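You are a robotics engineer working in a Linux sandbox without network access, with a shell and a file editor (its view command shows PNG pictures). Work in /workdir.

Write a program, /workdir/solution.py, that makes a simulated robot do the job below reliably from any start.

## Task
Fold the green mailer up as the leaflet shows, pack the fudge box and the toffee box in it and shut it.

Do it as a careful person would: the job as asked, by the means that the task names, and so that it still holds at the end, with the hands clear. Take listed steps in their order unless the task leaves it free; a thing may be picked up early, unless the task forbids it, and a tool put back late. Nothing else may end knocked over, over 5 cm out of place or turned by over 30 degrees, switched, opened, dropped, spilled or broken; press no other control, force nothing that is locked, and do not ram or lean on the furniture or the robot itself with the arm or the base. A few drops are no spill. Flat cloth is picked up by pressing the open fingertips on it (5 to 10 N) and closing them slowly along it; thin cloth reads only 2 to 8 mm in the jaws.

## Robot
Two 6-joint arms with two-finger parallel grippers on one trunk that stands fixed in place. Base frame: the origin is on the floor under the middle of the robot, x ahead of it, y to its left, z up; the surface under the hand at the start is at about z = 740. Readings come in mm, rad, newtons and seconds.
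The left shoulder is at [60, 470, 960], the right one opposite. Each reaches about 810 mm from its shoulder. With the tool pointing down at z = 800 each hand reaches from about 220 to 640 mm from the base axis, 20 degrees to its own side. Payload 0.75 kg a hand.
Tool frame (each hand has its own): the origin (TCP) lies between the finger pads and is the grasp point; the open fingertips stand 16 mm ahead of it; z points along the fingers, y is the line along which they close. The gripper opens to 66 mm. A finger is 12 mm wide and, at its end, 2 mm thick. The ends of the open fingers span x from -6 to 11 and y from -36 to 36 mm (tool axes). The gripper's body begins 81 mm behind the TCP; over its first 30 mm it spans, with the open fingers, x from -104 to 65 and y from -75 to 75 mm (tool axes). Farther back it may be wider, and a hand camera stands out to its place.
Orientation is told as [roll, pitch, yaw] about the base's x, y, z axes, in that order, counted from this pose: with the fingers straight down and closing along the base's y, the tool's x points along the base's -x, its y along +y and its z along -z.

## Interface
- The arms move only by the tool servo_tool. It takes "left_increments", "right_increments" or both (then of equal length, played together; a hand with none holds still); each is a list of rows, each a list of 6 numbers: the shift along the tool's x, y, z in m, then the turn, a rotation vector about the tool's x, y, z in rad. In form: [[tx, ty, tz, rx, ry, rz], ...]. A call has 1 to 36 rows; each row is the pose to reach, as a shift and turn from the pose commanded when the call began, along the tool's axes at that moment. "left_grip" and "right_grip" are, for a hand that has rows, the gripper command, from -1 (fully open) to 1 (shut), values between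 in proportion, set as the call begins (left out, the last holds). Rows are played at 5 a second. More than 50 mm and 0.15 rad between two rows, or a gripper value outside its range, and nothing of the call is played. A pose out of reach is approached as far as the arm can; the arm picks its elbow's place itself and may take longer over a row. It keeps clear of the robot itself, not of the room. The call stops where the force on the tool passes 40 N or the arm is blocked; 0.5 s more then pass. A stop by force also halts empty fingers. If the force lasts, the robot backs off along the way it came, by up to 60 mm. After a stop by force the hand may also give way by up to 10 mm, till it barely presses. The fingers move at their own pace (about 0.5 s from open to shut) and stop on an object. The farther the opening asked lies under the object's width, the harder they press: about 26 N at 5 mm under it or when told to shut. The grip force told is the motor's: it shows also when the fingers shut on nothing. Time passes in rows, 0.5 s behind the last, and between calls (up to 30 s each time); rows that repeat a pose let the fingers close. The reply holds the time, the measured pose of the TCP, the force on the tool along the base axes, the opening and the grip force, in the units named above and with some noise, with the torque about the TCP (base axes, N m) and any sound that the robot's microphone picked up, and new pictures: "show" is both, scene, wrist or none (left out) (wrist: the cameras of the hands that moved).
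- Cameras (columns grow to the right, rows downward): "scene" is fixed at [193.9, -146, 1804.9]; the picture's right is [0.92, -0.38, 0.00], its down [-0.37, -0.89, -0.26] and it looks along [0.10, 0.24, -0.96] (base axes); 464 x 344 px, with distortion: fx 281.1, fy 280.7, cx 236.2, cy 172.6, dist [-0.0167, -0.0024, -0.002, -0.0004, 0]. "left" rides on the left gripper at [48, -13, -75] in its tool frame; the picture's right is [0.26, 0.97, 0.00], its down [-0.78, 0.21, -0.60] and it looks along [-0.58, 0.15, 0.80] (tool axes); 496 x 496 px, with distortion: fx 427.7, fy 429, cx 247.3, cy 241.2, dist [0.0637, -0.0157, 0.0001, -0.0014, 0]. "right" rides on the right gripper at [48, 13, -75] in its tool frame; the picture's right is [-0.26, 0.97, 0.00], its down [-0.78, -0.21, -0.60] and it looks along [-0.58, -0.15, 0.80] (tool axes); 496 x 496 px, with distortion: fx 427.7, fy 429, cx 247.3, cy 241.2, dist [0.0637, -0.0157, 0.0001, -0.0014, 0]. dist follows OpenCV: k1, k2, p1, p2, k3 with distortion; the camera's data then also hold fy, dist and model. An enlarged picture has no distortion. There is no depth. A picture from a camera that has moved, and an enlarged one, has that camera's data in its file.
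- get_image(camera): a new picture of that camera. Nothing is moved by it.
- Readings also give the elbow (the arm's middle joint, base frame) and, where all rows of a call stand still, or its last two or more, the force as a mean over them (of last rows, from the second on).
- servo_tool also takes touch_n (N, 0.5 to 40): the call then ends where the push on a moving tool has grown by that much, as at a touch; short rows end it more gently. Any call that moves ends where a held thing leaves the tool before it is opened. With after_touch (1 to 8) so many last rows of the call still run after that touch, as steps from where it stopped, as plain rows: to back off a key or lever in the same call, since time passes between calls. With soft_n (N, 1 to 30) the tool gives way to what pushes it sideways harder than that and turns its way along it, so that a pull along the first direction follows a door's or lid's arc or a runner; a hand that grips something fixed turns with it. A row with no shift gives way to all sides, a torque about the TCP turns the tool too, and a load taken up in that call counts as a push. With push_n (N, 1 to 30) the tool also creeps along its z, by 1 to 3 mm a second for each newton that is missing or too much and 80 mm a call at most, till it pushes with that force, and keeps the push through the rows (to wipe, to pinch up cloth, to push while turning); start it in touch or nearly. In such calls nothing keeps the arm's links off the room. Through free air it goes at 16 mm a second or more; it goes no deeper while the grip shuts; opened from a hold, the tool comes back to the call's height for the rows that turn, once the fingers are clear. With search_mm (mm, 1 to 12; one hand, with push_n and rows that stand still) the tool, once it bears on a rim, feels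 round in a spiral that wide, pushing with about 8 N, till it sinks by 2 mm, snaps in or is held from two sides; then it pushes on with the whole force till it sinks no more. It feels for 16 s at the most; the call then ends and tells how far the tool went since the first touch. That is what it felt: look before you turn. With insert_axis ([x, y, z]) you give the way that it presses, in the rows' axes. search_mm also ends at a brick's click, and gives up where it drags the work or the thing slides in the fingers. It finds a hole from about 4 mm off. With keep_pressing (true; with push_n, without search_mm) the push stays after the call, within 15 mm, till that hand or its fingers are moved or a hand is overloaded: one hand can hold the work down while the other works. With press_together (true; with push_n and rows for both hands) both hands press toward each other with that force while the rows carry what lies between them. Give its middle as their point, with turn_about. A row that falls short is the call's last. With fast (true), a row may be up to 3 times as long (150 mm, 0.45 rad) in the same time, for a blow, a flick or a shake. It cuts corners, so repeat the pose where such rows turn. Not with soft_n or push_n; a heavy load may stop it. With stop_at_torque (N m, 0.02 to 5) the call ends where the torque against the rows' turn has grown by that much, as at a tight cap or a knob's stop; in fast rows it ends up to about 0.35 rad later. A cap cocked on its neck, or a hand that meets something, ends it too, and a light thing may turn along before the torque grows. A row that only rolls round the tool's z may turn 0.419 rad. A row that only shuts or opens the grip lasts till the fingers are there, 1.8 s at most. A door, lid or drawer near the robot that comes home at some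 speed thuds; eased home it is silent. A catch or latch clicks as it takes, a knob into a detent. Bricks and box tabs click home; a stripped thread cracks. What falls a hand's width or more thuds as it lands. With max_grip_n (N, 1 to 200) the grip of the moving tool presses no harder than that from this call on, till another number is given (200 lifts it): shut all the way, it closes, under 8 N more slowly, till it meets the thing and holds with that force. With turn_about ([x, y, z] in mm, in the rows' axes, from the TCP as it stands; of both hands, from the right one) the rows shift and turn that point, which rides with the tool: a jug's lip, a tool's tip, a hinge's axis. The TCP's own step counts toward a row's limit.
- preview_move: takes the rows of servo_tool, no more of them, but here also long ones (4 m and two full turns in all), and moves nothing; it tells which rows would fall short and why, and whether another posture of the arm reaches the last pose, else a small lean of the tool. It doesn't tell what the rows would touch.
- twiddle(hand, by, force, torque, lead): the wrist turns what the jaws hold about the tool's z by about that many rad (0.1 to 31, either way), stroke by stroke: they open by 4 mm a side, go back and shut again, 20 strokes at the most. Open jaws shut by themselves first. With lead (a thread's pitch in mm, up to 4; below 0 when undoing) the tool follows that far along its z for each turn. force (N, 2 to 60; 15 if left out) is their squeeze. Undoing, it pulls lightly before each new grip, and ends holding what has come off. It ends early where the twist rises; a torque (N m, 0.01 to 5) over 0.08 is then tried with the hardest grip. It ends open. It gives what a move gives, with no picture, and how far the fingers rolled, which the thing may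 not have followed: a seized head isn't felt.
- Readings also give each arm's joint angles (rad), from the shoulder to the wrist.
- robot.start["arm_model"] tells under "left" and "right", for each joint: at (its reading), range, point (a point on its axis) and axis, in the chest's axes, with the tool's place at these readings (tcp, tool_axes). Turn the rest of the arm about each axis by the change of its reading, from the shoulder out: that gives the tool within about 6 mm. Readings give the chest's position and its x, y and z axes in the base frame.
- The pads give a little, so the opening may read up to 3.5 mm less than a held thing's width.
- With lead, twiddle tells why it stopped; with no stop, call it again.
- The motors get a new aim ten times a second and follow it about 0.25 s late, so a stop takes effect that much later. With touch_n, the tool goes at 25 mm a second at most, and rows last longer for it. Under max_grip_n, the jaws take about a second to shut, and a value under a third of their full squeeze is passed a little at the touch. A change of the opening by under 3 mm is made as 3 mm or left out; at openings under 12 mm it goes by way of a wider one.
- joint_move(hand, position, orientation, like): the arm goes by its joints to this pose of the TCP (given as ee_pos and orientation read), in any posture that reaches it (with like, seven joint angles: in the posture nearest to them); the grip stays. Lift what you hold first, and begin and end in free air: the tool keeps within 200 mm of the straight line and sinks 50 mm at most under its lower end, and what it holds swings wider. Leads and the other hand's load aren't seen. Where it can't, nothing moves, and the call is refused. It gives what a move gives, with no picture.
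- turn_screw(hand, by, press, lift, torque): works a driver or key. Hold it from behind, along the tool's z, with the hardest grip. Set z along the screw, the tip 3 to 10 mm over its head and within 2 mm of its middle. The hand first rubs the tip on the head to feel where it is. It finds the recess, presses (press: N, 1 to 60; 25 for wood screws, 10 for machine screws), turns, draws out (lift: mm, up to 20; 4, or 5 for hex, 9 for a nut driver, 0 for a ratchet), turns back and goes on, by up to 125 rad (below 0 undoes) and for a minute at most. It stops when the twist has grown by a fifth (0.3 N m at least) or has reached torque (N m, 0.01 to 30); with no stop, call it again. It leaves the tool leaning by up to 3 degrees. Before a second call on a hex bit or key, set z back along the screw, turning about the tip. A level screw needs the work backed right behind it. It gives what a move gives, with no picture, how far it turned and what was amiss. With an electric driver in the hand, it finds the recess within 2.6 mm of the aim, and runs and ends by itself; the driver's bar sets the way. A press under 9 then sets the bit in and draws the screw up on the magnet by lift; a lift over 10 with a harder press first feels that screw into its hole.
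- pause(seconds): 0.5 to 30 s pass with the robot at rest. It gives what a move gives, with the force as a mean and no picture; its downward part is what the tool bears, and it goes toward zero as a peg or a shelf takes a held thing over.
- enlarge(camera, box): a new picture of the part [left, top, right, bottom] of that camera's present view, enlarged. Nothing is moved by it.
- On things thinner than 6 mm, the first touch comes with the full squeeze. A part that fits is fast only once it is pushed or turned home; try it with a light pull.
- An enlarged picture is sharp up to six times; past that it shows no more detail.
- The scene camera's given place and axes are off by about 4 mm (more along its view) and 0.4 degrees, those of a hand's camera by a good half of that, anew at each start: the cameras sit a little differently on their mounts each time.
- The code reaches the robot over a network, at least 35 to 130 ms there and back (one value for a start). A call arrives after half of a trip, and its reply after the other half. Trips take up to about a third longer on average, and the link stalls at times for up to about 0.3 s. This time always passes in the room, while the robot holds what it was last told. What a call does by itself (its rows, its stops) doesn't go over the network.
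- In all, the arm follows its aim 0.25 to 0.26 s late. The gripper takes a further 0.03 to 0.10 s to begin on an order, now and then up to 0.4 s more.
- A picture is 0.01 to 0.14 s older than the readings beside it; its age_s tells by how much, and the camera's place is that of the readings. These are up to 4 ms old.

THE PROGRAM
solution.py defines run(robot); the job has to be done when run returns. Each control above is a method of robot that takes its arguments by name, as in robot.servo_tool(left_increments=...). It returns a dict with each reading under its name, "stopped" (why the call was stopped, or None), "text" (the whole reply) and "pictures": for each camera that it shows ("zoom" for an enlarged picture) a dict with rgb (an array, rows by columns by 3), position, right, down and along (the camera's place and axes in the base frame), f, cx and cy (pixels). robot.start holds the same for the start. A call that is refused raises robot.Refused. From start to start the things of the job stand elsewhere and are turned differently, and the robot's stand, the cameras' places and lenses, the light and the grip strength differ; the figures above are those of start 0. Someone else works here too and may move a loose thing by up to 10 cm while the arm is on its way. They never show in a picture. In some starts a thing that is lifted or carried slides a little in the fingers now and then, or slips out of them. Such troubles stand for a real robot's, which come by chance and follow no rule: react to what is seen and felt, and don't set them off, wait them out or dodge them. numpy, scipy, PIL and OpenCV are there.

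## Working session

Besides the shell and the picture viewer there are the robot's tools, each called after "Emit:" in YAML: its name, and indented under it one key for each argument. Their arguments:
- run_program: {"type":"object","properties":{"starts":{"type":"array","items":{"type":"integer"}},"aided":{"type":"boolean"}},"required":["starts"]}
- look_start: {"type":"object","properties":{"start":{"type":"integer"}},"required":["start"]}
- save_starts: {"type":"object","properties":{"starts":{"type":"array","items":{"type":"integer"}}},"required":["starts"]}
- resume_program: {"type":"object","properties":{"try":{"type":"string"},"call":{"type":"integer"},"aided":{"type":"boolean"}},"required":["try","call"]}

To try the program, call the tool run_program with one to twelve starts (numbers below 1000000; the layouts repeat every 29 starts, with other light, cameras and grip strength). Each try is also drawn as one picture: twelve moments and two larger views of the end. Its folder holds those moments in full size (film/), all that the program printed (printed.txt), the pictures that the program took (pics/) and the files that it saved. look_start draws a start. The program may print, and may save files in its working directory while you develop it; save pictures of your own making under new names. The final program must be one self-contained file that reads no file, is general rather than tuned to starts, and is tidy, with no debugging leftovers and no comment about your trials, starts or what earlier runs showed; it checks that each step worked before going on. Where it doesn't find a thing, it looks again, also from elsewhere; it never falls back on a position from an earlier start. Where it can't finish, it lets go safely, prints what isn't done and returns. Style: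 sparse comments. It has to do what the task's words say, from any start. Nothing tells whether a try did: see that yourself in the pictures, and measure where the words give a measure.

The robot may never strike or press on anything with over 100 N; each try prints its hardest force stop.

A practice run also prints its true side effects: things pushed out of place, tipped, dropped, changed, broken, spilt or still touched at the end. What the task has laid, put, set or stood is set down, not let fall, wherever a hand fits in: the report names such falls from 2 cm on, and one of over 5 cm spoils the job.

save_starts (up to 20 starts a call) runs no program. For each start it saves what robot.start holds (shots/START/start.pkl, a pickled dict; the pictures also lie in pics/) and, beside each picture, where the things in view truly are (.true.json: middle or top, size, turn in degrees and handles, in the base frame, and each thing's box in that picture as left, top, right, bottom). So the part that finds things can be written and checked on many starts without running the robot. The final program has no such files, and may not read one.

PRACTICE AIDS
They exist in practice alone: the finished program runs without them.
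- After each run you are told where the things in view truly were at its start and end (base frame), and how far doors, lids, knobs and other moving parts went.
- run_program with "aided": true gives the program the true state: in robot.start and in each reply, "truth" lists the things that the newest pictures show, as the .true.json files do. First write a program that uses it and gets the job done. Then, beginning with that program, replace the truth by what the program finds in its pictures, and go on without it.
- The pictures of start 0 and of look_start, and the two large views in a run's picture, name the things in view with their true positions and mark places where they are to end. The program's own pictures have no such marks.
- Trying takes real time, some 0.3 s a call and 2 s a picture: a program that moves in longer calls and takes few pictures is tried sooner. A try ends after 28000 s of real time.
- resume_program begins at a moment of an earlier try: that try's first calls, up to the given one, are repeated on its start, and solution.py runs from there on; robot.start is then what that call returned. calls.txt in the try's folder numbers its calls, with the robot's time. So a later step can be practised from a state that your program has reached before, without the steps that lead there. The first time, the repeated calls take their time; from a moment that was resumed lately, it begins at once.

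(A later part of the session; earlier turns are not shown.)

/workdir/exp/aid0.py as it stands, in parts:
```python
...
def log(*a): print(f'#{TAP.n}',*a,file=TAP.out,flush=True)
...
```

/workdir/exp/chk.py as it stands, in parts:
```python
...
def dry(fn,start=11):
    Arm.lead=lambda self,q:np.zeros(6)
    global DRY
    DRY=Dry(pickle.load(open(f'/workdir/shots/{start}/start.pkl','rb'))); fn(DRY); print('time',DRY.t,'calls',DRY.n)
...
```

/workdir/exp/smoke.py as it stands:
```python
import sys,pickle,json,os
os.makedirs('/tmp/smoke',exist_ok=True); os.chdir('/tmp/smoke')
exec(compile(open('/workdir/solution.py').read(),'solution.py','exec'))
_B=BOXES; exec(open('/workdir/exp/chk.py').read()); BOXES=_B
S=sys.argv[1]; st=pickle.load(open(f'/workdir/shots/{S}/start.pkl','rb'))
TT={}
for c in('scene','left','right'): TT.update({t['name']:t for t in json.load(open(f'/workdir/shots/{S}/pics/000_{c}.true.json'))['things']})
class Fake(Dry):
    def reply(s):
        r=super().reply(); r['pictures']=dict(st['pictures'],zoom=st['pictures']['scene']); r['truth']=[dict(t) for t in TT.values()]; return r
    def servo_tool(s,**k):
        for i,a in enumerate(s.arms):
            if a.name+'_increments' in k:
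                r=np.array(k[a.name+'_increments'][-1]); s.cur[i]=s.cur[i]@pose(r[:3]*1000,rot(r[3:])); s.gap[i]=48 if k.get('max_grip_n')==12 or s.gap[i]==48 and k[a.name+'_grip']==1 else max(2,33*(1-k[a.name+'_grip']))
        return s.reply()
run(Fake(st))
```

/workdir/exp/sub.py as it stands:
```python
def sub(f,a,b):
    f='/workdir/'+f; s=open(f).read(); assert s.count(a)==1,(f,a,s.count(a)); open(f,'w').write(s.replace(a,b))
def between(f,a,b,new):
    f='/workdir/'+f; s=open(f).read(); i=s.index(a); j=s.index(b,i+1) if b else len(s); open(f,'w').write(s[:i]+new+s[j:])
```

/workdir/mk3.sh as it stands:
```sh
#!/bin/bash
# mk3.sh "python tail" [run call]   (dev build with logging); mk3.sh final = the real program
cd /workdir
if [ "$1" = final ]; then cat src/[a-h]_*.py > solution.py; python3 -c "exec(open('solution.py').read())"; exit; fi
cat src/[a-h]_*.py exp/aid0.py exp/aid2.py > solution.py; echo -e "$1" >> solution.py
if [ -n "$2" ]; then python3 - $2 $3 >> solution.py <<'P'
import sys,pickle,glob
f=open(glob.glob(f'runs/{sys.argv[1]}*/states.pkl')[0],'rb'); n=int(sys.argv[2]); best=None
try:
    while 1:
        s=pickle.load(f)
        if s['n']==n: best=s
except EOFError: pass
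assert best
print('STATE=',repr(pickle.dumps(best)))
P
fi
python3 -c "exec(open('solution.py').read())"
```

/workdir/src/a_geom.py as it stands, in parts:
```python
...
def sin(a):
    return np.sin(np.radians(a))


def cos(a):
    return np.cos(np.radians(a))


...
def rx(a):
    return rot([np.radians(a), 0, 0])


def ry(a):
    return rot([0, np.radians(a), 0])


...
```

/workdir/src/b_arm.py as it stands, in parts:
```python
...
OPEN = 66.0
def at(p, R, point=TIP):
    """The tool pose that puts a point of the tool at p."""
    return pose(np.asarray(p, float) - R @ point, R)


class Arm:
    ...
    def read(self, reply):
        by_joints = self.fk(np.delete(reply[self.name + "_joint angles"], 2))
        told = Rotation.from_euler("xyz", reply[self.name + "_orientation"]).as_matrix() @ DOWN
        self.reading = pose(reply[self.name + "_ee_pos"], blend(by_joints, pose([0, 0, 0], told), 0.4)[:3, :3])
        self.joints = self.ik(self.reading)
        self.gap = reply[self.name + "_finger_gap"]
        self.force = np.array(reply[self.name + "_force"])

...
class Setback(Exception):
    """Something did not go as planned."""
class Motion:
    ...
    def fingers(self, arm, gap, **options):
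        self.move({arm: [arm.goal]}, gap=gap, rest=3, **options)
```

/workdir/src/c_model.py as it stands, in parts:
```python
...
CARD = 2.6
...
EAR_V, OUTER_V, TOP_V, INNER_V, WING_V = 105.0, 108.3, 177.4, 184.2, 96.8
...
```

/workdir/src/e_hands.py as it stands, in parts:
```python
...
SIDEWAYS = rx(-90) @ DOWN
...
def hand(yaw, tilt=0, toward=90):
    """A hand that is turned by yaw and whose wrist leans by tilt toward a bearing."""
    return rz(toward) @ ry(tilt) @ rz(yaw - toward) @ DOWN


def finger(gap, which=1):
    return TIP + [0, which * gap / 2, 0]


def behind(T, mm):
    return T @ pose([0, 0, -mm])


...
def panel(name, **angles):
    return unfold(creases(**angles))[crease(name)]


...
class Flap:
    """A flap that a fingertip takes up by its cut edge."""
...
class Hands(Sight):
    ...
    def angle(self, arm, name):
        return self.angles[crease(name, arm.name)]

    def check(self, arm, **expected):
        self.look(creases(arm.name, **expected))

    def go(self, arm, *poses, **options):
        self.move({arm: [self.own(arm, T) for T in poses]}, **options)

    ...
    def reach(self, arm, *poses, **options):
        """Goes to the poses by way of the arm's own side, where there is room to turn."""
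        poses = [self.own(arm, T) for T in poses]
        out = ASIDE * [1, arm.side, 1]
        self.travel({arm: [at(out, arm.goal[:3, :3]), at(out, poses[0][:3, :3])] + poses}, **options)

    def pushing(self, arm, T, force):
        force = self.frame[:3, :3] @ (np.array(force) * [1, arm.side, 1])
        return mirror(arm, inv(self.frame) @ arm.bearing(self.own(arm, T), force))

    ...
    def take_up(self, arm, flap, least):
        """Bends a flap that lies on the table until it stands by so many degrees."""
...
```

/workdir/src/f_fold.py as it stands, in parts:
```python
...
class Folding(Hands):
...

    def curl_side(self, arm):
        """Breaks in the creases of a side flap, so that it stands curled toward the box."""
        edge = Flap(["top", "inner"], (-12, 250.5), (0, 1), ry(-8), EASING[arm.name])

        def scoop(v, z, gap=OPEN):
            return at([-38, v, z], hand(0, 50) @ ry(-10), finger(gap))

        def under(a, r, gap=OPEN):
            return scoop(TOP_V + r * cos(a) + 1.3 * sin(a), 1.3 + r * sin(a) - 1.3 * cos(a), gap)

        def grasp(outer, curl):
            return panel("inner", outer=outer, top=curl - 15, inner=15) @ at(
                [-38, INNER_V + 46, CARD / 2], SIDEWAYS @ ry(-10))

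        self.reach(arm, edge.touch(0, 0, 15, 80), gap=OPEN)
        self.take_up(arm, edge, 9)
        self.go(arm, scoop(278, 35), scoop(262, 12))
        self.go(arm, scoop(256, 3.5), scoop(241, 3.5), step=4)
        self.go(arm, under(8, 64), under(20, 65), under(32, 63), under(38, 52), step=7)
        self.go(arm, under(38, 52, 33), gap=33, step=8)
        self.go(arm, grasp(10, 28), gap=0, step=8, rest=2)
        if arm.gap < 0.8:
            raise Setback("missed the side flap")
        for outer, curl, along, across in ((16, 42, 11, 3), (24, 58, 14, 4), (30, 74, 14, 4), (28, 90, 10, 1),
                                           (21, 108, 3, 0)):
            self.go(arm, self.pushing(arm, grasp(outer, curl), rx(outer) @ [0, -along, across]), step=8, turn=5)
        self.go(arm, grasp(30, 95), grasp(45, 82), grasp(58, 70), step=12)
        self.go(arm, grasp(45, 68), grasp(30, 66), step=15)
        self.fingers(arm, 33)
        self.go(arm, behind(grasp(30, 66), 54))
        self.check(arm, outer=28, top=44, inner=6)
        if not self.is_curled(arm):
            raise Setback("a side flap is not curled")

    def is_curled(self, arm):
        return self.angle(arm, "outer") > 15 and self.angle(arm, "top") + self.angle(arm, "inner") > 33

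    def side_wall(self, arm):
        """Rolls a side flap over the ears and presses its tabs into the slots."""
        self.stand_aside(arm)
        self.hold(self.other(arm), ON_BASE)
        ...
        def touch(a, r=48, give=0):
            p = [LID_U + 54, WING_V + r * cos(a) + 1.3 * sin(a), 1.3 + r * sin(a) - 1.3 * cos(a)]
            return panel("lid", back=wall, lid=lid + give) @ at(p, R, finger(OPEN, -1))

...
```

```bash
cd /workdir; ls -la runs/071_start2; wc runs/071_start2/trace.txt; sed -n '95,140p' runs/071_start2/trace.txt | cut -c1-200; cat runs/071_start2/printed.txt | tail -5
```

```text
total 13460
drwxr-xr-x   4 agent agent     4096 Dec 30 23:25 .
drwxr-xr-x 104 agent agent     4096 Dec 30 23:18 ..
-rw-r--r--   1 agent agent     4402 Jan  1  1970 calls.txt
drwxr-xr-x   2 agent agent     4096 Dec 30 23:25 film
-rw-r--r--   1 agent agent  1296999 Jan  1  1970 film.png
-rw-r--r--   1 agent agent     1839 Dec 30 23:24 log.txt
-rw-r--r--   1 agent agent 12329216 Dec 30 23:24 looks.pkl
drwxr-xr-x   2 agent agent     4096 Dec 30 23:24 pics
-rw-r--r--   1 agent agent        5 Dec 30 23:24 printed.txt
-rw-r--r--   1 agent agent    79818 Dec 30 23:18 solution.py
-rw-r--r--   1 agent agent    17453 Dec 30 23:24 states.pkl
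-rw-r--r--   1 agent agent     9206 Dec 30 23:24 trace.txt
 120 1324 9206 runs/071_start2/trace.txt
#158 2 trace:4<g:9 l [3,193,24] F[1,2,-6] g65.5 r [-6,-45,3] F[3,8,16] g0.0 
#159 2 trace:4<g:9 l [1,160,76] F[-4,7,2] g65.5 r [-6,-45,3] F[3,8,15] g0.0 
#160 2 trace:4<g:9 l [-12,229,81] F[5,-7,-3] g65.5 r [-6,-45,3] F[4,8,15] g0.0 
#163 2 trace:4<g:9 l [-10,233,12] F[-3,6,3] g65.5 r [-5,-44,3] F[4,7,15] g0.0 
#164 2 trace:4<g:9 l [-10,232,3] F[0,-3,19] g65.5 r [-5,-44,3] F[2,7,15] g0.0 
#165 2 trace:4<g:9 l [-11,230,1] F[-8,28,25] g66.1 r [-5,-44,2] F[3,6,16] g0.0 
#166 2 trace:4<g:9 l [-8,222,4] F[5,-5,-5] g65.5 r [-5,-44,3] F[2,5,16] g0.0 
#167 2 trace:4<g:9 l [-6,216,5] F[-4,8,2] g65.9 r [-5,-44,3] F[2,6,16] g0.0 
#168 2 trace:4<g:9 l [-4,215,3] F[-4,12,3] g65.9 r [-5,-44,3] F[2,4,18] g0.0 
#169 2 trace:4<g:9 l [-3,213,13] F[-2,10,-7] g65.9 r [-5,-46,3] F[1,3,20] g0.0 
#170 2 trace:4<g:9 l [-3,174,69] F[-6,11,4] g65.9 r [-5,-46,3] F[2,4,17] g0.0 
#171 2 trace:4<g:9 l [-10,228,81] F[4,-6,-2] g65.5 r [-5,-46,3] F[1,4,18] g0.0 
#174 2 trace:4<g:9 l [-37,240,38] F[-3,3,6] g65.5 r [-5,-44,3] F[0,3,18] g0.0 
#175 2 trace:4<g:9 l [-36,221,27] F[-4,2,3] g65.5 r [-5,-44,3] F[1,4,16] g0.0 
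#176 2 trace:4<g:9 l [-37,200,55] F[-3,5,2] g65.7 r [-5,-44,3] F[1,3,17] g0.0 
#177 2 trace:4<g:9 l [-37,208,45] F[1,-2,4] g32.8 r [-5,-44,3] F[2,3,16] g0.0 
#180 2 trace:4<g:9 l [-37,214,46] F[4,-14,-1] g2.1 r [-5,-43,3] F[1,5,16] g0.0 (293,1,0.2) F0 B0 l- t- |e0,0 s14,12,10 w- |e0,0 s24,45,4 w-
#183 2 trace:4<g:9 l [-39,198,65] F[0,4,-7] g2.1 r [-7,-42,3] F[0,3,16] g0.0 (291,2,0.3) F0 B0 l- t- |e0,0 s20,24,15 w- |e0,0 s24,45,4 w-
#186 2 trace:4<g:9 l [-38,172,85] F[-6,12,3] g2.1 r [-7,-43,3] F[0,3,17] g0.0 (292,-1,0.3) F0 B0 l- t- |e0,0 s32,33,20 w- |e0,0 s24,45,4 w-
#189 2 trace:4<g:9 l [-38,149,90] F[-2,14,4] g2.3 r [-7,-43,3] F[0,2,18] g0.0 (292,-1,0.3) F0 B0 l- t- |e0,0 s38,46,23 w- |e0,0 s24,45,4 w-
#192 2 trace:4<g:9 l [-38,142,80] F[-3,13,3] g2.1 r [-7,-43,3] F[0,3,18] g0.0 (292,-1,0.3) F0 B0 l- t- |e0,0 s32,66,23 w- |e0,0 s24,45,4 w-
#195 2 trace:4<g:9 l [-38,141,67] F[-7,11,3] g2.1 r [-7,-43,3] F[0,2,16] g0.0 (292,-1,0.3) F0 B0 l- t- |e0,0 s23,84,23 w- |e0,0 s24,45,4 w-
#198 2 trace:4<g:9 l [-37,115,98] F[-5,12,-1] g2.1 r [-6,-43,3] F[0,3,18] g0.0 (292,-1,0.0) F0 B0 l0 t- |e0,0 s58,54,16 w- |e0,0 s24,45,4 w-
#201 2 trace:4<g:9 l [-37,162,87] F[3,-12,-6] g2.1 r [-6,-43,3] F[0,1,18] g0.0 (292,-1,0.0) F0 B0 l- t- |e0,0 s32,47,15 w- |e0,0 s24,45,4 w-
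#202 2 trace:4<g:9 l [-36,166,87] F[2,-6,-4] g33.2 r [-6,-43,3] F[0,2,17] g0.0 
#203 2 trace:4<g:9 l [-44,160,139] F[0,1,-6] g33.2 r [-6,-43,3] F[0,2,18] g0.0 
done
```

```bash
cd /workdir; f(){ sed -E 's/\|e[^s]*//g; s/ F[0-9-]+ B[0-9-]+ l[0-9-]+ t[0-9-]+//; s/ w[0-9-]+//g; s/trace:4<g:9//' | cut -c1-150; }; for s in 7 10 15 1; do echo == $s; grep -E " s[0-9-]+," runs/071_start$s/trace.txt | f | grep -E "g[12]\.[0-9] " | head -14; done; grep -E "stopped|SETBACK" runs/071_start{18,15,10}/log.txt | cut -c1-140 | head -20
```

```text
== 7
#151 1  l [-6,41,2] F[2,-6,15] g0.0 r [-38,-215,46] F[4,13,0] g1.9 (294,-2,1.3) s0,0,0 s14,14,9
#154 1  l [-6,41,2] F[0,-3,18] g0.0 r [-39,-201,63] F[-1,-8,-4] g1.9 (293,-3,1.2) s0,0,0 s18,28,13
#157 1  l [-6,43,2] F[0,-2,19] g0.0 r [-38,-174,84] F[-6,-15,4] g1.9 (294,-1,1.3) s0,0,0 s31,36,17
#160 1  l [-6,43,2] F[-1,-1,20] g0.0 r [-38,-151,88] F[-3,-16,5] g2.2 (294,-0,1.3) s0,0,0 s36,54,17
#163 1  l [-6,43,2] F[0,-1,19] g0.0 r [-38,-143,79] F[-4,-16,4] g2.2 (294,-0,1.3) s0,0,0 s31,73,17
#166 1  l [-6,43,2] F[0,-2,19] g0.0 r [-38,-141,67] F[-6,-13,4] g1.9 (294,-0,1.3) s0,0,0 s24,89,17
#169 1  l [-6,43,2] F[-1,-1,19] g0.0 r [-38,-117,97] F[-5,-13,-1] g1.9 (294,-0,1.3) s0,0,0 s58,58,13
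#172 1  l [-6,43,2] F[0,-1,20] g0.0 r [-38,-163,85] F[4,11,-4] g1.9 (294,-0,1.3) s0,0,0 s32,52,12
#204 2  l [-39,212,48] F[5,-16,0] g1.9 r [-2,-48,4] F[0,5,21] g0.0 (295,1,1.0) s16,2,17 s24,43,9
#207 2  l [-40,197,66] F[0,6,-4] g1.9 r [-3,-47,3] F[0,2,21] g0.0 (294,1,1.1) s23,7,27 s24,43,9
#210 2  l [-40,171,87] F[-7,14,5] g2.2 r [-2,-48,3] F[-1,2,23] g0.0 (295,1,1.3) s36,12,35 s24,43,9
#213 2  l [-40,147,92] F[-6,16,8] g2.4 r [-2,-48,3] F[0,1,22] g0.0 (295,1,1.3) s44,18,47 s24,43,9
#216 2  l [-40,141,84] F[-6,16,7] g2.4 r [-2,-48,3] F[0,2,22] g0.0 (295,1,1.3) s39,33,50 s24,43,9
#219 2  l [-40,141,71] F[-6,16,6] g2.2 r [-2,-48,3] F[0,2,23] g0.0 (295,1,1.3) s29,55,48 s24,43,9
== 10
#120 1  l [-6,43,5] F[0,-2,16] g0.0 r [-38,-213,46] F[4,15,0] g1.9 (295,-0,3.8) s0,0,0 s14,16,5
#123 1  l [-7,43,5] F[0,-2,16] g0.0 r [-41,-198,64] F[0,-5,-5] g1.9 (294,-0,3.3) s0,0,0 s21,30,8
#126 1  l [-7,45,5] F[-1,-1,19] g0.0 r [-39,-172,84] F[-6,-14,3] g1.9 (294,1,3.5) s0,0,0 s33,40,10
#129 1  l [-7,45,5] F[0,-2,19] g0.0 r [-39,-150,89] F[-4,-17,6] g2.2 (294,1,3.6) s0,0,0 s39,57,11
#132 1  l [-7,45,5] F[-1,-2,18] g0.0 r [-39,-142,81] F[-5,-15,5] g2.2 (294,1,3.6) s0,0,0 s35,75,11
#135 1  l [-7,45,5] F[-1,-2,19] g0.0 r [-39,-141,69] F[-5,-14,4] g1.9 (294,1,3.6) s0,0,0 s26,93,11
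#138 1  l [-7,45,5] F[0,-2,20] g0.0 r [-38,-115,99] F[-5,-12,-3] g1.9 (294,1,3.6) s0,0,0 s61,58,9
#141 1  l [-7,45,5] F[-1,-2,19] g0.0 r [-39,-162,86] F[3,13,-6] g1.9 (294,1,3.6) s0,0,0 s34,53,8
== 15
#111 1  l [-6,42,1] F[2,-5,16] g0.0 r [-39,-214,45] F[3,13,1] g2.0 (299,0,4.3) s0,0,0 s13,18,5
#114 1  l [-7,42,1] F[1,-2,17] g0.0 r [-40,-199,64] F[-1,-6,-5] g2.0 (298,-0,4.1) s0,0,0 s19,33,6
#117 1  l [-7,42,1] F[0,-3,19] g0.0 r [-39,-173,83] F[-6,-12,3] g2.3 (298,1,4.4) s0,0,0 s31,45,9
#120 1  l [-7,43,1] F[1,-2,19] g0.0 r [-38,-149,88] F[-4,-14,5] g2.3 (299,2,4.4) s0,0,0 s37,60,10
#123 1  l [-7,43,1] F[0,-2,18] g0.0 r [-39,-142,79] F[-4,-13,4] g2.3 (299,2,4.4) s0,0,0 s32,78,10
#126 1  l [-7,43,1] F[1,-2,18] g0.0 r [-39,-141,66] F[-5,-12,4] g2.0 (299,2,4.4) s0,0,0 s24,96,11
#129 1  l [-7,43,1] F[0,-3,19] g0.0 r [-38,-116,97] F[-5,-11,0] g2.0 (299,2,4.4) s0,0,0 s58,62,8
#132 1  l [-6,43,1] F[0,-2,19] g0.0 r [-38,-162,86] F[3,11,-5] g2.0 (299,2,4.4) s0,0,0 s33,54,7
== 1
#125 1  l [-3,47,2] F[2,-5,21] g0.0 r [-41,-212,48] F[5,15,-1] g2.0 (302,1,2.6) s0,0,0 s17,16,2
#128 1  l [-3,47,2] F[0,-4,21] g0.0 r [-43,-196,66] F[0,-6,-4] g2.0 (301,1,2.4) s0,0,0 s24,29,4
#131 1  l [-3,47,2] F[3,-4,21] g0.0 r [-42,-169,88] F[-8,-14,6] g2.2 (302,1,2.4) s0,0,0 s38,38,6
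#134 1  l [-3,47,2] F[0,-2,24] g0.0 r [-42,-145,94] F[-5,-14,7] g2.5 (302,1,2.3) s0,0,0 s47,51,8
#137 1  l [-3,47,2] F[0,-4,22] g0.0 r [-42,-139,86] F[-6,-13,6] g2.2 (302,1,2.3) s0,0,0 s42,71,8
#140 1  l [-3,47,2] F[0,-3,22] g0.0 r [-42,-138,73] F[-8,-15,6] g2.2 (302,1,2.3) s0,0,0 s33,90,8
#143 1  l [-3,47,2] F[0,-3,22] g0.0 r [-41,-111,101] F[-5,-12,-3] g2.0 (302,2,2.7) s0,0,0 s67,52,7
#146 1  l [-3,47,2] F[1,-3,20] g0.0 r [-41,-161,88] F[1,11,-6] g2.0 (302,2,2.7) s0,0,0 s38,50,6
#293 2  l [-34,244,41] F[4,-14,2] g2.5 r [-6,-42,4] F[2,6,15] g0.0 (298,-6,2.1) s8,12,4 s28,44,3
#296 2  l [-34,224,65] F[2,2,-6] g2.2 r [-6,-42,4] F[1,3,17] g0.0 (298,-6,2.1) s6,33,12 s28,44,3
#299 2  l [-35,196,84] F[-4,9,1] g2.2 r [-7,-42,4] F[1,4,18] g0.0 (298,-6,2.3) s10,48,18 s28,44,3
#302 2  l [-35,174,86] F[-1,8,1] g2.0 r [-7,-42,4] F[1,3,18] g0.0 (298,-6,2.3) s10,65,18 s28,44,3
#305 2  l [-35,167,79] F[-2,8,2] g2.5 r [-7,-42,4] F[1,4,18] g0.0 (298,-6,2.3) s4,76,18 s28,44,3
#311 2  l [-35,145,99] F[-6,12,0] g2.5 r [-7,-42,4] F[0,4,17] g0.0 (298,-6,2.3) s25,72,16 s28,44,3
runs/071_start18/log.txt:#101 >> stopped in row 7 (right hand): the force on the tool passed its limit at 40 N (the readings are from after 
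runs/071_start18/log.txt:#101 SETBACK Setback in R: stopped in row 7 (right hand): the force on the tool passed its limit at 40 N (the readi
runs/071_start18/log.txt:#144 SETBACK Setback in R: missed the side flap
runs/071_start18/log.txt:#178 SETBACK Setback in R: missed the side flap
runs/071_start18/log.txt:#236 SETBACK Setback in R: a side flap is not curled
runs/071_start15/log.txt:#164 SETBACK Setback in L: missed the side flap
runs/071_start15/log.txt:#198 SETBACK Setback in L: missed the side flap
runs/071_start15/log.txt:#232 SETBACK Setback in L: missed the side flap
runs/071_start15/log.txt:#266 SETBACK Setback in L: missed the side flap
runs/071_start10/log.txt:#173 SETBACK Setback in L: missed the side flap
runs/071_start10/log.txt:#207 SETBACK Setback in L: missed the side flap
runs/071_start10/log.txt:#241 SETBACK Setback in L: missed the side flap
runs/071_start10/log.txt:#275 SETBACK Setback in L: missed the side flap
```

```bash
cd /workdir; cat exp/sub.py; cat exp/dry.py | head -60; cat src/g_pack.py
```

```text
def sub(f,a,b):
    f='/workdir/'+f; s=open(f).read(); assert s.count(a)==1,(f,a,s.count(a)); open(f,'w').write(s.replace(a,b))
def between(f,a,b,new):
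    f='/workdir/'+f; s=open(f).read(); i=s.index(a); j=s.index(b,i+1) if b else len(s); open(f,'w').write(s[:i]+new+s[j:])
import sys,glob,pickle,inspect,functools,json
for f in sorted(glob.glob('/workdir/src/[abc]_*.py')): exec(open(f).read())
from scipy.spatial import cKDTree
SW=BOXES; exec(open('/workdir/exp/chk.py').read()); BOXES=SW
hand_points=functools.lru_cache(None)(hand_points)
START=int(sys.argv[1]); lo,hi=int(sys.argv[2]),int(sys.argv[3])
TT={}
for c in('scene','left','right'): TT.update({t['name']:t for t in json.load(open(f'/workdir/shots/{START}/pics/000_{c}.true.json'))['things']})
class Sight(Motion):
    def __init__(s,r):
        super().__init__(r); s.holding={}; s.angles={n:0. for n in PANELS if n!='base'}; m=TT['green mailer']; s.frame=on_table(*m['centre'][:2],m['yaw']+90)
        s.box={n:on_table(*TT[n+' box']['centre'][:2],TT[n+' box']['yaw']) for n in BOXES}
    def look(s,e={}): s.angles.update(e)
EASING={"left":(6,28),"right":(6,28)}
for f in sorted(glob.glob('/workdir/src/[efgh]_*.py')): exec(compile(open(f).read(),f,'exec'))
def _spot(s,n,arm,centre,reach,least):
    if reach==80: s.box[n]=s.frame
    if reach==220 and ALL: return False
    s.boxes[n]=s.box[n]; return True
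ALL=False; Packing.spot_box=_spot; Hands.calibrate=lambda s:None
Folding.take_up=lambda s,a,f,l:s.lift_edge(a,f,0,12) if sum(s.angle(a,n) for n in f.creases)<l else 0
_ls=Folding.lock_side
def _l2(s,a): _ls(s,a); s.tabs_home[a]=2
Folding.lock_side=_l2
Arm.lead=lambda s,q:np.zeros(6); Arm.bearing=lambda s,T,F:T; Packing.still_held=lambda *a:None
_park=Packing.set_aside
def park(s,a,n): _park(s,a,n); s.box[n]=s.boxes[n]
Packing.set_aside=park
def clear2(arm,T,gap,M,ang,other):
    out={}; Fr=unfold(ang)
    for part,P in hand_points(arm.side,round(gap)).items():
        W=apply(T,P); out[part,'table']=W[:,2].min()-TABLE
        out[part,'plate']=np.hypot(np.maximum(W[:,0]-182,0),np.maximum(W[:,2]-832,0)).min()
        low=W[W[:,2]<TABLE+30]
        if len(low) and 2<job.at<16: R.low=max(R.low,np.abs(low[:,1]).max())
        for n in PANELS:
            Q=apply(inv(M@Fr[n]),W); i=np.clip(np.round(Q[:,:2]+[400,450]).astype(int),0,899)
            out[part,n]=np.hypot(_SD[n][i[:,0],i[:,1]],np.maximum(np.abs(Q[:,2]-CARD/2)-CARD/2,0)).min()
        out[part,'hand']=other.query(W,distance_upper_bound=30)[0].min()
    return out
class Dry2(Dry):
    low=0
    def servo_tool(s,**k):
        s.n+=1; base=list(s.cur); N=len(k.get('left_increments') or k['right_increments']); s.t+=N/5+.5; worst={}; notes=set()
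        st=[f for f in inspect.stack(0)]; transit=any(f.function in('travel',) for f in st); where=[f'{f.function}:{f.lineno}' for f in st if f.filename[-9:] in('f_fold.py','g_pack.py') or 'h_run' in f.filename][0]
        for j in range(N):
            old=list(s.cur)
            for i,a in enumerate(s.arms):
                if a.name+'_increments' in k:
                    r=np.array(k[a.name+'_increments'][j]); s.cur[i]=base[i]@pose(r[:3]*1000,rot(r[3:])); s.gap[i]=max(1.8,33*(1-k[a.name+'_grip']))
            s.poses.append((list(s.cur),list(s.gap),job.frame,dict(job.angles)))
            if not lo<=job.at<=hi: continue
            for i,a in enumerate(s.arms):
                if a.name+'_increments' not in k: continue
                q=a.ik(s.cur[i]); o=s.arms[1-i]
                if norm(a.fk(q)[:3,3]-s.cur[i][:3,3])>.5 or q[2]<.4: notes.add(f'{a.name[0]} REACH')
                for jj,(l,h) in enumerate([(-3,3),(-1.8,1.22),(0,3.05),(-3,3),(.15,2.17),(-3.05,3.05)]):
                    if not l<q[jj]<h: notes.add(f'{a.name[0]} LIMIT q{jj}')
                if np.abs(q-a.ik(old[i])).max()>.45: notes.add(f'{a.name[0]} JUMP')
                tree=cKDTree(apply(s.cur[1-i],np.vstack(list(hand_points(o.side,round(s.gap[1-i])).values()))))


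ON_SIDE_WALL = at([5, 103.5, 71], hand(0, 40))
PARKING_X, PARKING_Y, CLEAR_Y = 385.0, 450.0, 385.0


class Packing(Folding):
    def __init__(self, robot):
        super().__init__(robot)
        self.boxes, self.empty = {}, True

    def spot_box(self, name, arm, centre, reach, least):
        score, box = find_label(name, self.hand_view(arm, 1), centre, reach)
        self.boxes.pop(name, None)
        if score > least:
            self.boxes[name] = box
        return score > least

    def find_box(self, name):
        """Where a sweets box was last seen. If it is lost, both hands' cameras seek it from above."""
        if name in self.boxes:
            return self.boxes[name]
        for x, y in ((320, 390), (280, 260), (250, 480), (400, 480), (330, 140)):
            self.travel({a: [mirror(a, at([x, y, TABLE + 260], hand(0, 25, 0)))] for a in self.arms}, gap=OPEN)
            if any(self.spot_box(name, a, [x + 50, a.side * (y + 30), TABLE], 220, 0.55) for a in self.arms):
                return self.boxes[name]
        raise Setback(f"the {name} box is not in sight")

    def is_packed(self, name):
        return np.all(np.abs(apply(inv(self.frame), self.find_box(name)[:3, 3])[:2]) < [55, 85])

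    def pick(self, name, off_centre=0):
        """Takes a sweets box by its long sides. Returns the arm."""
        def grasp():
            grasps = [self.boxes[name] @ at([0, 0, 7], hand(yaw), TIP - [off_centre, 0, 0]) for yaw in (0, 180)]
            return min(grasps, key=lambda T: abs(arm.ik(T)[5] - roll))

        def still_there(reach, least, mm):
            before = self.boxes[name]
            if not self.spot_box(name, arm, before[:3, 3], reach, least):
                return False
            change = inv(before) @ self.boxes[name]
            return norm(change[:3, 3]) < mm and abs(wrap(yaw_of(change), 180)) < mm

        for _ in range(5):
            arm, roll = self.left if self.find_box(name)[1, 3] > self.frame[1, 3] else self.right, 0
            self.travel({arm: [grasp() @ pose([35, 0, -up]) for up in (130, 60)]}, gap=OPEN)
            roll = arm.joints[5]
            if still_there(110, 0.55, 15):
                self.move({arm: [above(grasp(), 28)]})
                self.settle(arm)
                target = grasp()
                if still_there(8, 0.45, 5):
                    self.move({arm: [target]}, step=10)
                    self.move({arm: [target]}, gap=0, rest=5, max_grip_n=12)
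                    del self.boxes[name]
                    self.still_held(arm, name)
                    return arm
                self.boxes.pop(name, None)
            self.move({arm: [above(arm.goal, 100)]})
        raise Setback(f"the {name} box keeps moving")

    def holds(self, arm, name):
        return arm.grip > 0.9 and abs(arm.gap + 1 - BOXES[name][1]) < 4

    def still_held(self, arm, name):
        if not self.holds(arm, name):
            raise Setback(f"the {name} box is not in the fingers")

    def set_aside(self, arm, name):
        y = arm.side * max(PARKING_Y, abs(arm.tip[1]))
        held, place = arm.goal, at([PARKING_X, y, TABLE + 6], hand(0))
        lift = 12 if abs(apply(inv(self.frame), arm.tip)[1]) > 180 or self.angles["back"] < 10 else 100
        self.move({arm: [above(held, max(0, TABLE + 6 + lift - arm.tip[2]))]}, step=6)
        self.move({arm: [above(place, lift), above(place, 12)]}, step=20)
        self.move({arm: [place]}, step=6)
        self.still_held(arm, name)
        self.fingers(arm, OPEN, max_grip_n=200)
        self.move({arm: [above(place, 120)]})
        self.boxes[name] = on_table(PARKING_X, y, 0)

    def clear_table(self):
        """Sets the sweets boxes aside if they lie where the mailer is to be folded."""
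        for name, (length, width, _) in BOXES.items():
            box = self.find_box(name)
            if abs(box[1, 3]) - np.abs(box[1, :2]) @ [length / 2, width / 2] < CLEAR_Y:
                self.set_aside(self.pick(name), name)

    def pack(self, name, set_down, off_centre=0):
        self.empty = False
        self.lift_off(*self.arms)
        if self.is_packed(name):
            return
        self.stand_aside(*self.arms)
        arm = self.pick(name, off_centre)
        try:
            self.move({arm: [above(arm.goal, 15)]}, step=8)
            self.swing(arm, at([-30, 230, 25], hand(-90)))
            self.look()
            self.go(arm, at([-40, 210, 100], hand(-90)))
            self.still_held(arm, name)
            set_down(arm, name)
        except Setback:
            if self.holds(arm, name):
                self.set_aside(arm, name)
            raise
        self.look()
        if not self.spot_box(name, arm, self.frame[:3, 3] + [0, 0, CARD], 80, 0.45):
            self.go(arm, at([-45, 75, 130], hand(-90)))
            self.spot_box(name, arm, self.frame[:3, 3] + [0, 0, CARD], 80, 0.45)
        self.stand_aside(arm)
        if not self.is_packed(name):
            raise Setback(f"the {name} box is not in the mailer")

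    def set_at_back(self, arm, name):
        """Leans the first box, so that the hand stays clear of the lid, and sets it by the back wall."""
        def edge(u, z):
            return at([u, 32, z], hand(-90, 18, 180), TIP + [0, -BOXES[name][1] / 2, 7])

        self.go(arm, edge(-40, 95), edge(-20, 85), edge(0, 50), edge(10, 22), step=20)
        self.go(arm, edge(12, 1.5), step=6, rest=1)
        self.go(arm, edge(10, 2.5), gap=BOXES[name][1] + 9, rest=2, max_grip_n=200)
        self.go(arm, edge(0, 30), step=10)
        self.go(arm, edge(-20, 90), edge(-45, 110))

    def set_at_front(self, arm, name):
        def middle(u, z):
            return at([u, 33, z], hand(-90, 3, 0))

        self.go(arm, middle(-40, 100), middle(-30, 90), middle(-24, 45), step=20)
        self.go(arm, middle(-21, 28), middle(-16, 9), step=5, rest=1)
        self.go(arm, middle(-14, 9), gap=BOXES[name][1] + 7, rest=2, max_grip_n=200)
        self.go(arm, middle(-16, 36), step=10)
        self.go(arm, middle(-40, 115))

    def lower_lid(self, arm):
        """Pushes the lid forward until its wings are in the box."""
        def push(a, force=1):
            r, turn, lean = between(a, [-21, 0, 15, 35, 62], [
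                (14, -50, 30), (28, -46, 36), (32, -38, 42), (34, -20, 44), (34, 7, 44)])
            T = at(apply(panel("lid", back=90.5, lid=a), [TUCK_U - r, 58, 0]),
                   ry(-turn) @ rx(lean - 90) @ rz(-90) @ DOWN, finger(OPEN))
            normal, down = np.interp(a, [-21, 0], [1, 3.5]), np.interp(a, [-21, 0, 40], [0, 2, 0])
            return self.pushing(arm, T, force * np.array([-normal * cos(a), 0, -normal * sin(a) - down]))

        start = self.angles["lid"]
        self.reach(arm, behind(push(start, 0), 90), gap=OPEN)
        self.go(arm, push(start, 0) @ pose([0, 4, -15]))
        self.go(arm, push(start, 0) @ pose([0, 4, 0]), step=5)
        self.go(arm, *[push(a) for a in np.linspace(start, 62, 15)[1:]], step=8, turn=5)
        self.go(arm, *[push(a, 0) for a in (55, 45, 35, 28)], step=10, turn=5)
        self.go(arm, behind(push(28, 0), 90))
        self.look({"lid": 35, "tuck": self.angles["tuck"]})

    def tuck_in(self, arm):
        """With one finger on the lid and one on the tuck flap, steers the flap behind the front wall."""
        on_tuck, on_lid = 38, 48

        def span(tuck):
            return np.sqrt(on_tuck**2 + on_lid**2 + 2 * on_tuck * on_lid * cos(tuck))

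        def press(lid, turn, gap):
            return at(apply(panel("lid", back=90.5, lid=lid), [TUCK_U - on_lid, 50, 0]),
                      ry(-turn) @ rx(-48) @ rz(90) @ DOWN, finger(gap, -1))

        def astride(lid, tuck):
            return press(lid, lid - 90 + np.degrees(np.arcsin(on_tuck * sin(tuck) / span(tuck))), span(tuck))

        def push(lid, tuck):
            bend, close = 5 * min(1, (tuck - tuck_0) / 30), 5 * min(1, (lid - lid_0) / 12)
            a = lid + tuck - 90
            return self.pushing(arm, astride(lid, tuck),
                                [bend * sin(a) - close * cos(lid), 0, -bend * cos(a) - close * sin(lid)])

        lid_0, tuck_0 = self.angles["lid"], min(self.angles["tuck"], 90)
        self.reach(arm, behind(astride(lid_0, tuck_0), 80), gap=OPEN)
        self.go(arm, behind(astride(lid_0, tuck_0), 15))
        self.go(arm, astride(lid_0, tuck_0), step=5)
        stages = np.array([(lid_0, tuck_0), (min(lid_0 + 6, 50), 98), (54, 116), (62, 118), (69, 118)])
        for a, b in zip(stages, stages[1:]):
            self.go(arm, *[push(*(a + (b - a) * s / 3)) for s in (1, 2, 3)], gap=span(b[1]), step=6, turn=4)
        self.go(arm, self.pushing(arm, press(70, 8, span(118)), [-2, 0, -6]), step=6, turn=5)
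        for lid, turn in ((73, 3), (81, 0), (90, 0), (92, 0)):
            self.go(arm, self.pushing(arm, press(lid, turn, OPEN), [0, 0, -9]), gap=OPEN, step=6, turn=5)
        self.go(arm, press(90, 0, OPEN), above(press(90, 0, OPEN), 90), step=8)

    def shut(self):
        arm = self.left
        self.hold(self.right, ON_SIDE_WALL, 13)
        if self.angles["lid"] < 25:
            self.lower_lid(arm)
        self.tuck_in(arm)
        self.stand_aside(*self.arms)
        self.wait(3)
        self.look({"lid": 90, "tuck": 90})
        if self.angles["lid"] < 76:
            raise Setback("the lid is not shut")
```

```bash
cd /workdir; python3 - <<'E'
exec(open('/workdir/exp/sub.py').read())
between('src/f_fold.py','    def curl_side(self, arm):','    def is_curled','''    def curl_side(self, arm):
        """Breaks in the creases of a side flap, so that it stands curled toward the box."""
        edge = Flap(["top", "inner"], (-12, 250.5), (0, 1), ry(-8), (6, 28))

        def scoop(v, z, gap=OPEN):
            return at([-38, v, z], hand(0, 50) @ ry(-10), finger(gap))

        def under(a, r, gap=OPEN):
            return scoop(TOP_V + r * cos(a) + 1.3 * sin(a), 1.3 + r * sin(a) - 1.3 * cos(a), gap)

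        def grasp(outer, curl):
            return panel("inner", outer=outer, top=curl - 15, inner=15) @ at(
                [-38, INNER_V + 46, CARD / 2], SIDEWAYS @ ry(-10))

        start = self.angle(arm, "outer"), max(28, self.curl(arm))
        if start[0] + self.curl(arm) > 38:
            self.reach(arm, behind(grasp(*start), 65), gap=46)
            self.go(arm, grasp(*start), step=12)
        else:
            start = 10, 28
            self.reach(arm, edge.touch(0, 0, 15, 80), gap=OPEN)
            self.take_up(arm, edge, 9)
            self.go(arm, scoop(278, 35), scoop(262, 12))
            self.go(arm, scoop(256, 3.5), scoop(241, 3.5), step=4)
            self.go(arm, under(8, 64), under(20, 65), under(32, 63), under(38, 52), step=7)
            self.go(arm, under(38, 52, 33), gap=33, step=8)
        self.go(arm, grasp(*start), gap=0, step=8, rest=2)
        if arm.gap < 0.8:
            raise Setback("missed the side flap")
        # Pushing along the outer wall makes its top crease give, rather than the inner one beside it.
        for outer, curl, along, across in ((16, 42, 11, 3), (24, 58, 14, 4), (30, 74, 14, 4), (28, 90, 13, 2),
                                           (21, 105, 10, 1), (15, 115, 6, 0)):
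            if curl > min(start[1], 80):
                self.go(arm, self.pushing(arm, grasp(outer, curl), rx(outer) @ [0, -along, across]), step=8, turn=5)
        self.go(arm, grasp(30, 97), grasp(45, 84), grasp(58, 72), step=12)
        self.go(arm, grasp(45, 70), grasp(30, 68), step=15)
        self.fingers(arm, 33)
        self.go(arm, behind(grasp(30, 68), 54))
        self.check(arm, outer=28, top=48, inner=6)
        if not self.is_curled(arm):
            raise Setback("a side flap is not curled")

    def curl(self, arm):
        return self.angle(arm, "top") + self.angle(arm, "inner")

''')
sub('src/f_fold.py','self.angle(arm, "top") + self.angle(arm, "inner") > 33','self.curl(arm) > 33')
sub('exp/dry.py','EASING={"left":(6,28),"right":(6,28)}\n','')
E
cat > sm.sh <<'E'
#!/bin/bash
# sm.sh RUN : compact summary of a dev run
for d in /workdir/runs/$1_start*; do echo "== ${d##*_} $(grep MARK $d/log.txt | tail -1 | cut -c1-60)"; grep -E "SETBACK|CRASH|leant|out of reach|thud" $d/log.txt | sed -E 's/\(the readings.*//; s/SETBACK Setback in //; s/, approached as far as the arm can//' | cut -c1-${2:-130} | head -${3:-6}; done
E
chmod +x sm.sh; export OMP_NUM_THREADS=1 OPENBLAS_NUM_THREADS=1; python3 exp/dry.py 0 10 12 2>&1 | tail -40 | cut -c1-170
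```

```text
== 10 the right side wall 381 0
curl_side:286  1412 r.rail~hand:8
curl_side:287  1418 r.rail~hand:5 r.body~hand:8
lock_side:331  1488 r.rail~Rinner:9
lock_side:331  1490 r.rail~Rinner:5
lock_side:332  1494 r.rail~Rinner:0
lock_side:336  1502 r.rail~Rinner:0 r.cam~front:8
lock_side:336  1510 r.rail~Rinner:0 r.rail~hand:8 r.cam~front:7
lock_side:336  1520 r.rail~front:6 r.rail~Rinner:0 r.rail~hand:2 r.cam~front:7
lock_side:336  1530 r.rail~front:6 r.rail~Rinner:0 r.rail~hand:2 r.cam~front:7
lock_side:337  1534 r.rail~Rinner:0
== 11 leaning the lid back 486 354
lid_back:247  1678 l.rail~lid:0 l.rail~tuck:0 l.rail~Lwing:0 l.body~lid:7 l.body~tuck:0 l.body~Lwing:5 l.cam~lid:0
lid_back:248  1686 l.rail~lid:0 l.rail~tuck:0 l.rail~Lwing:0 l.body~tuck:0
== 12 the left side wall 520 354
curl_side:286  1830 l.rail~hand:8
curl_side:287  1836 l.rail~hand:5 l.body~hand:8
lock_side:331  1906 l.rail~Linner:8
lock_side:331  1908 l.rail~Linner:5
lock_side:332  1912 l.rail~Linner:0
lock_side:336  1920 l.rail~Linner:0 l.cam~front:8
lock_side:336  1928 l.rail~Linner:0 l.rail~hand:8 l.cam~front:7
lock_side:336  1938 l.rail~front:6 l.rail~Linner:0 l.rail~hand:2 l.cam~front:7
lock_side:336  1948 l.rail~front:6 l.rail~Linner:0 l.rail~hand:2 l.cam~front:7
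lock_side:337  1952 l.rail~Linner:0
606.3999999999997 252
```

```bash
cd /workdir; sed -i 's/grasp(45, 84), grasp(58, 72)/grasp(45, 83), grasp(57, 71)/' src/f_fold.py; ./mk3.sh "LAST=99;WATCH=()"; export OMP_NUM_THREADS=1 OPENBLAS_NUM_THREADS=1; timeout 300 python3 exp/smoke.py 0 2>&1 | tail -3 | cut -c1-200
```

```text
gave up at finding the mailer
```

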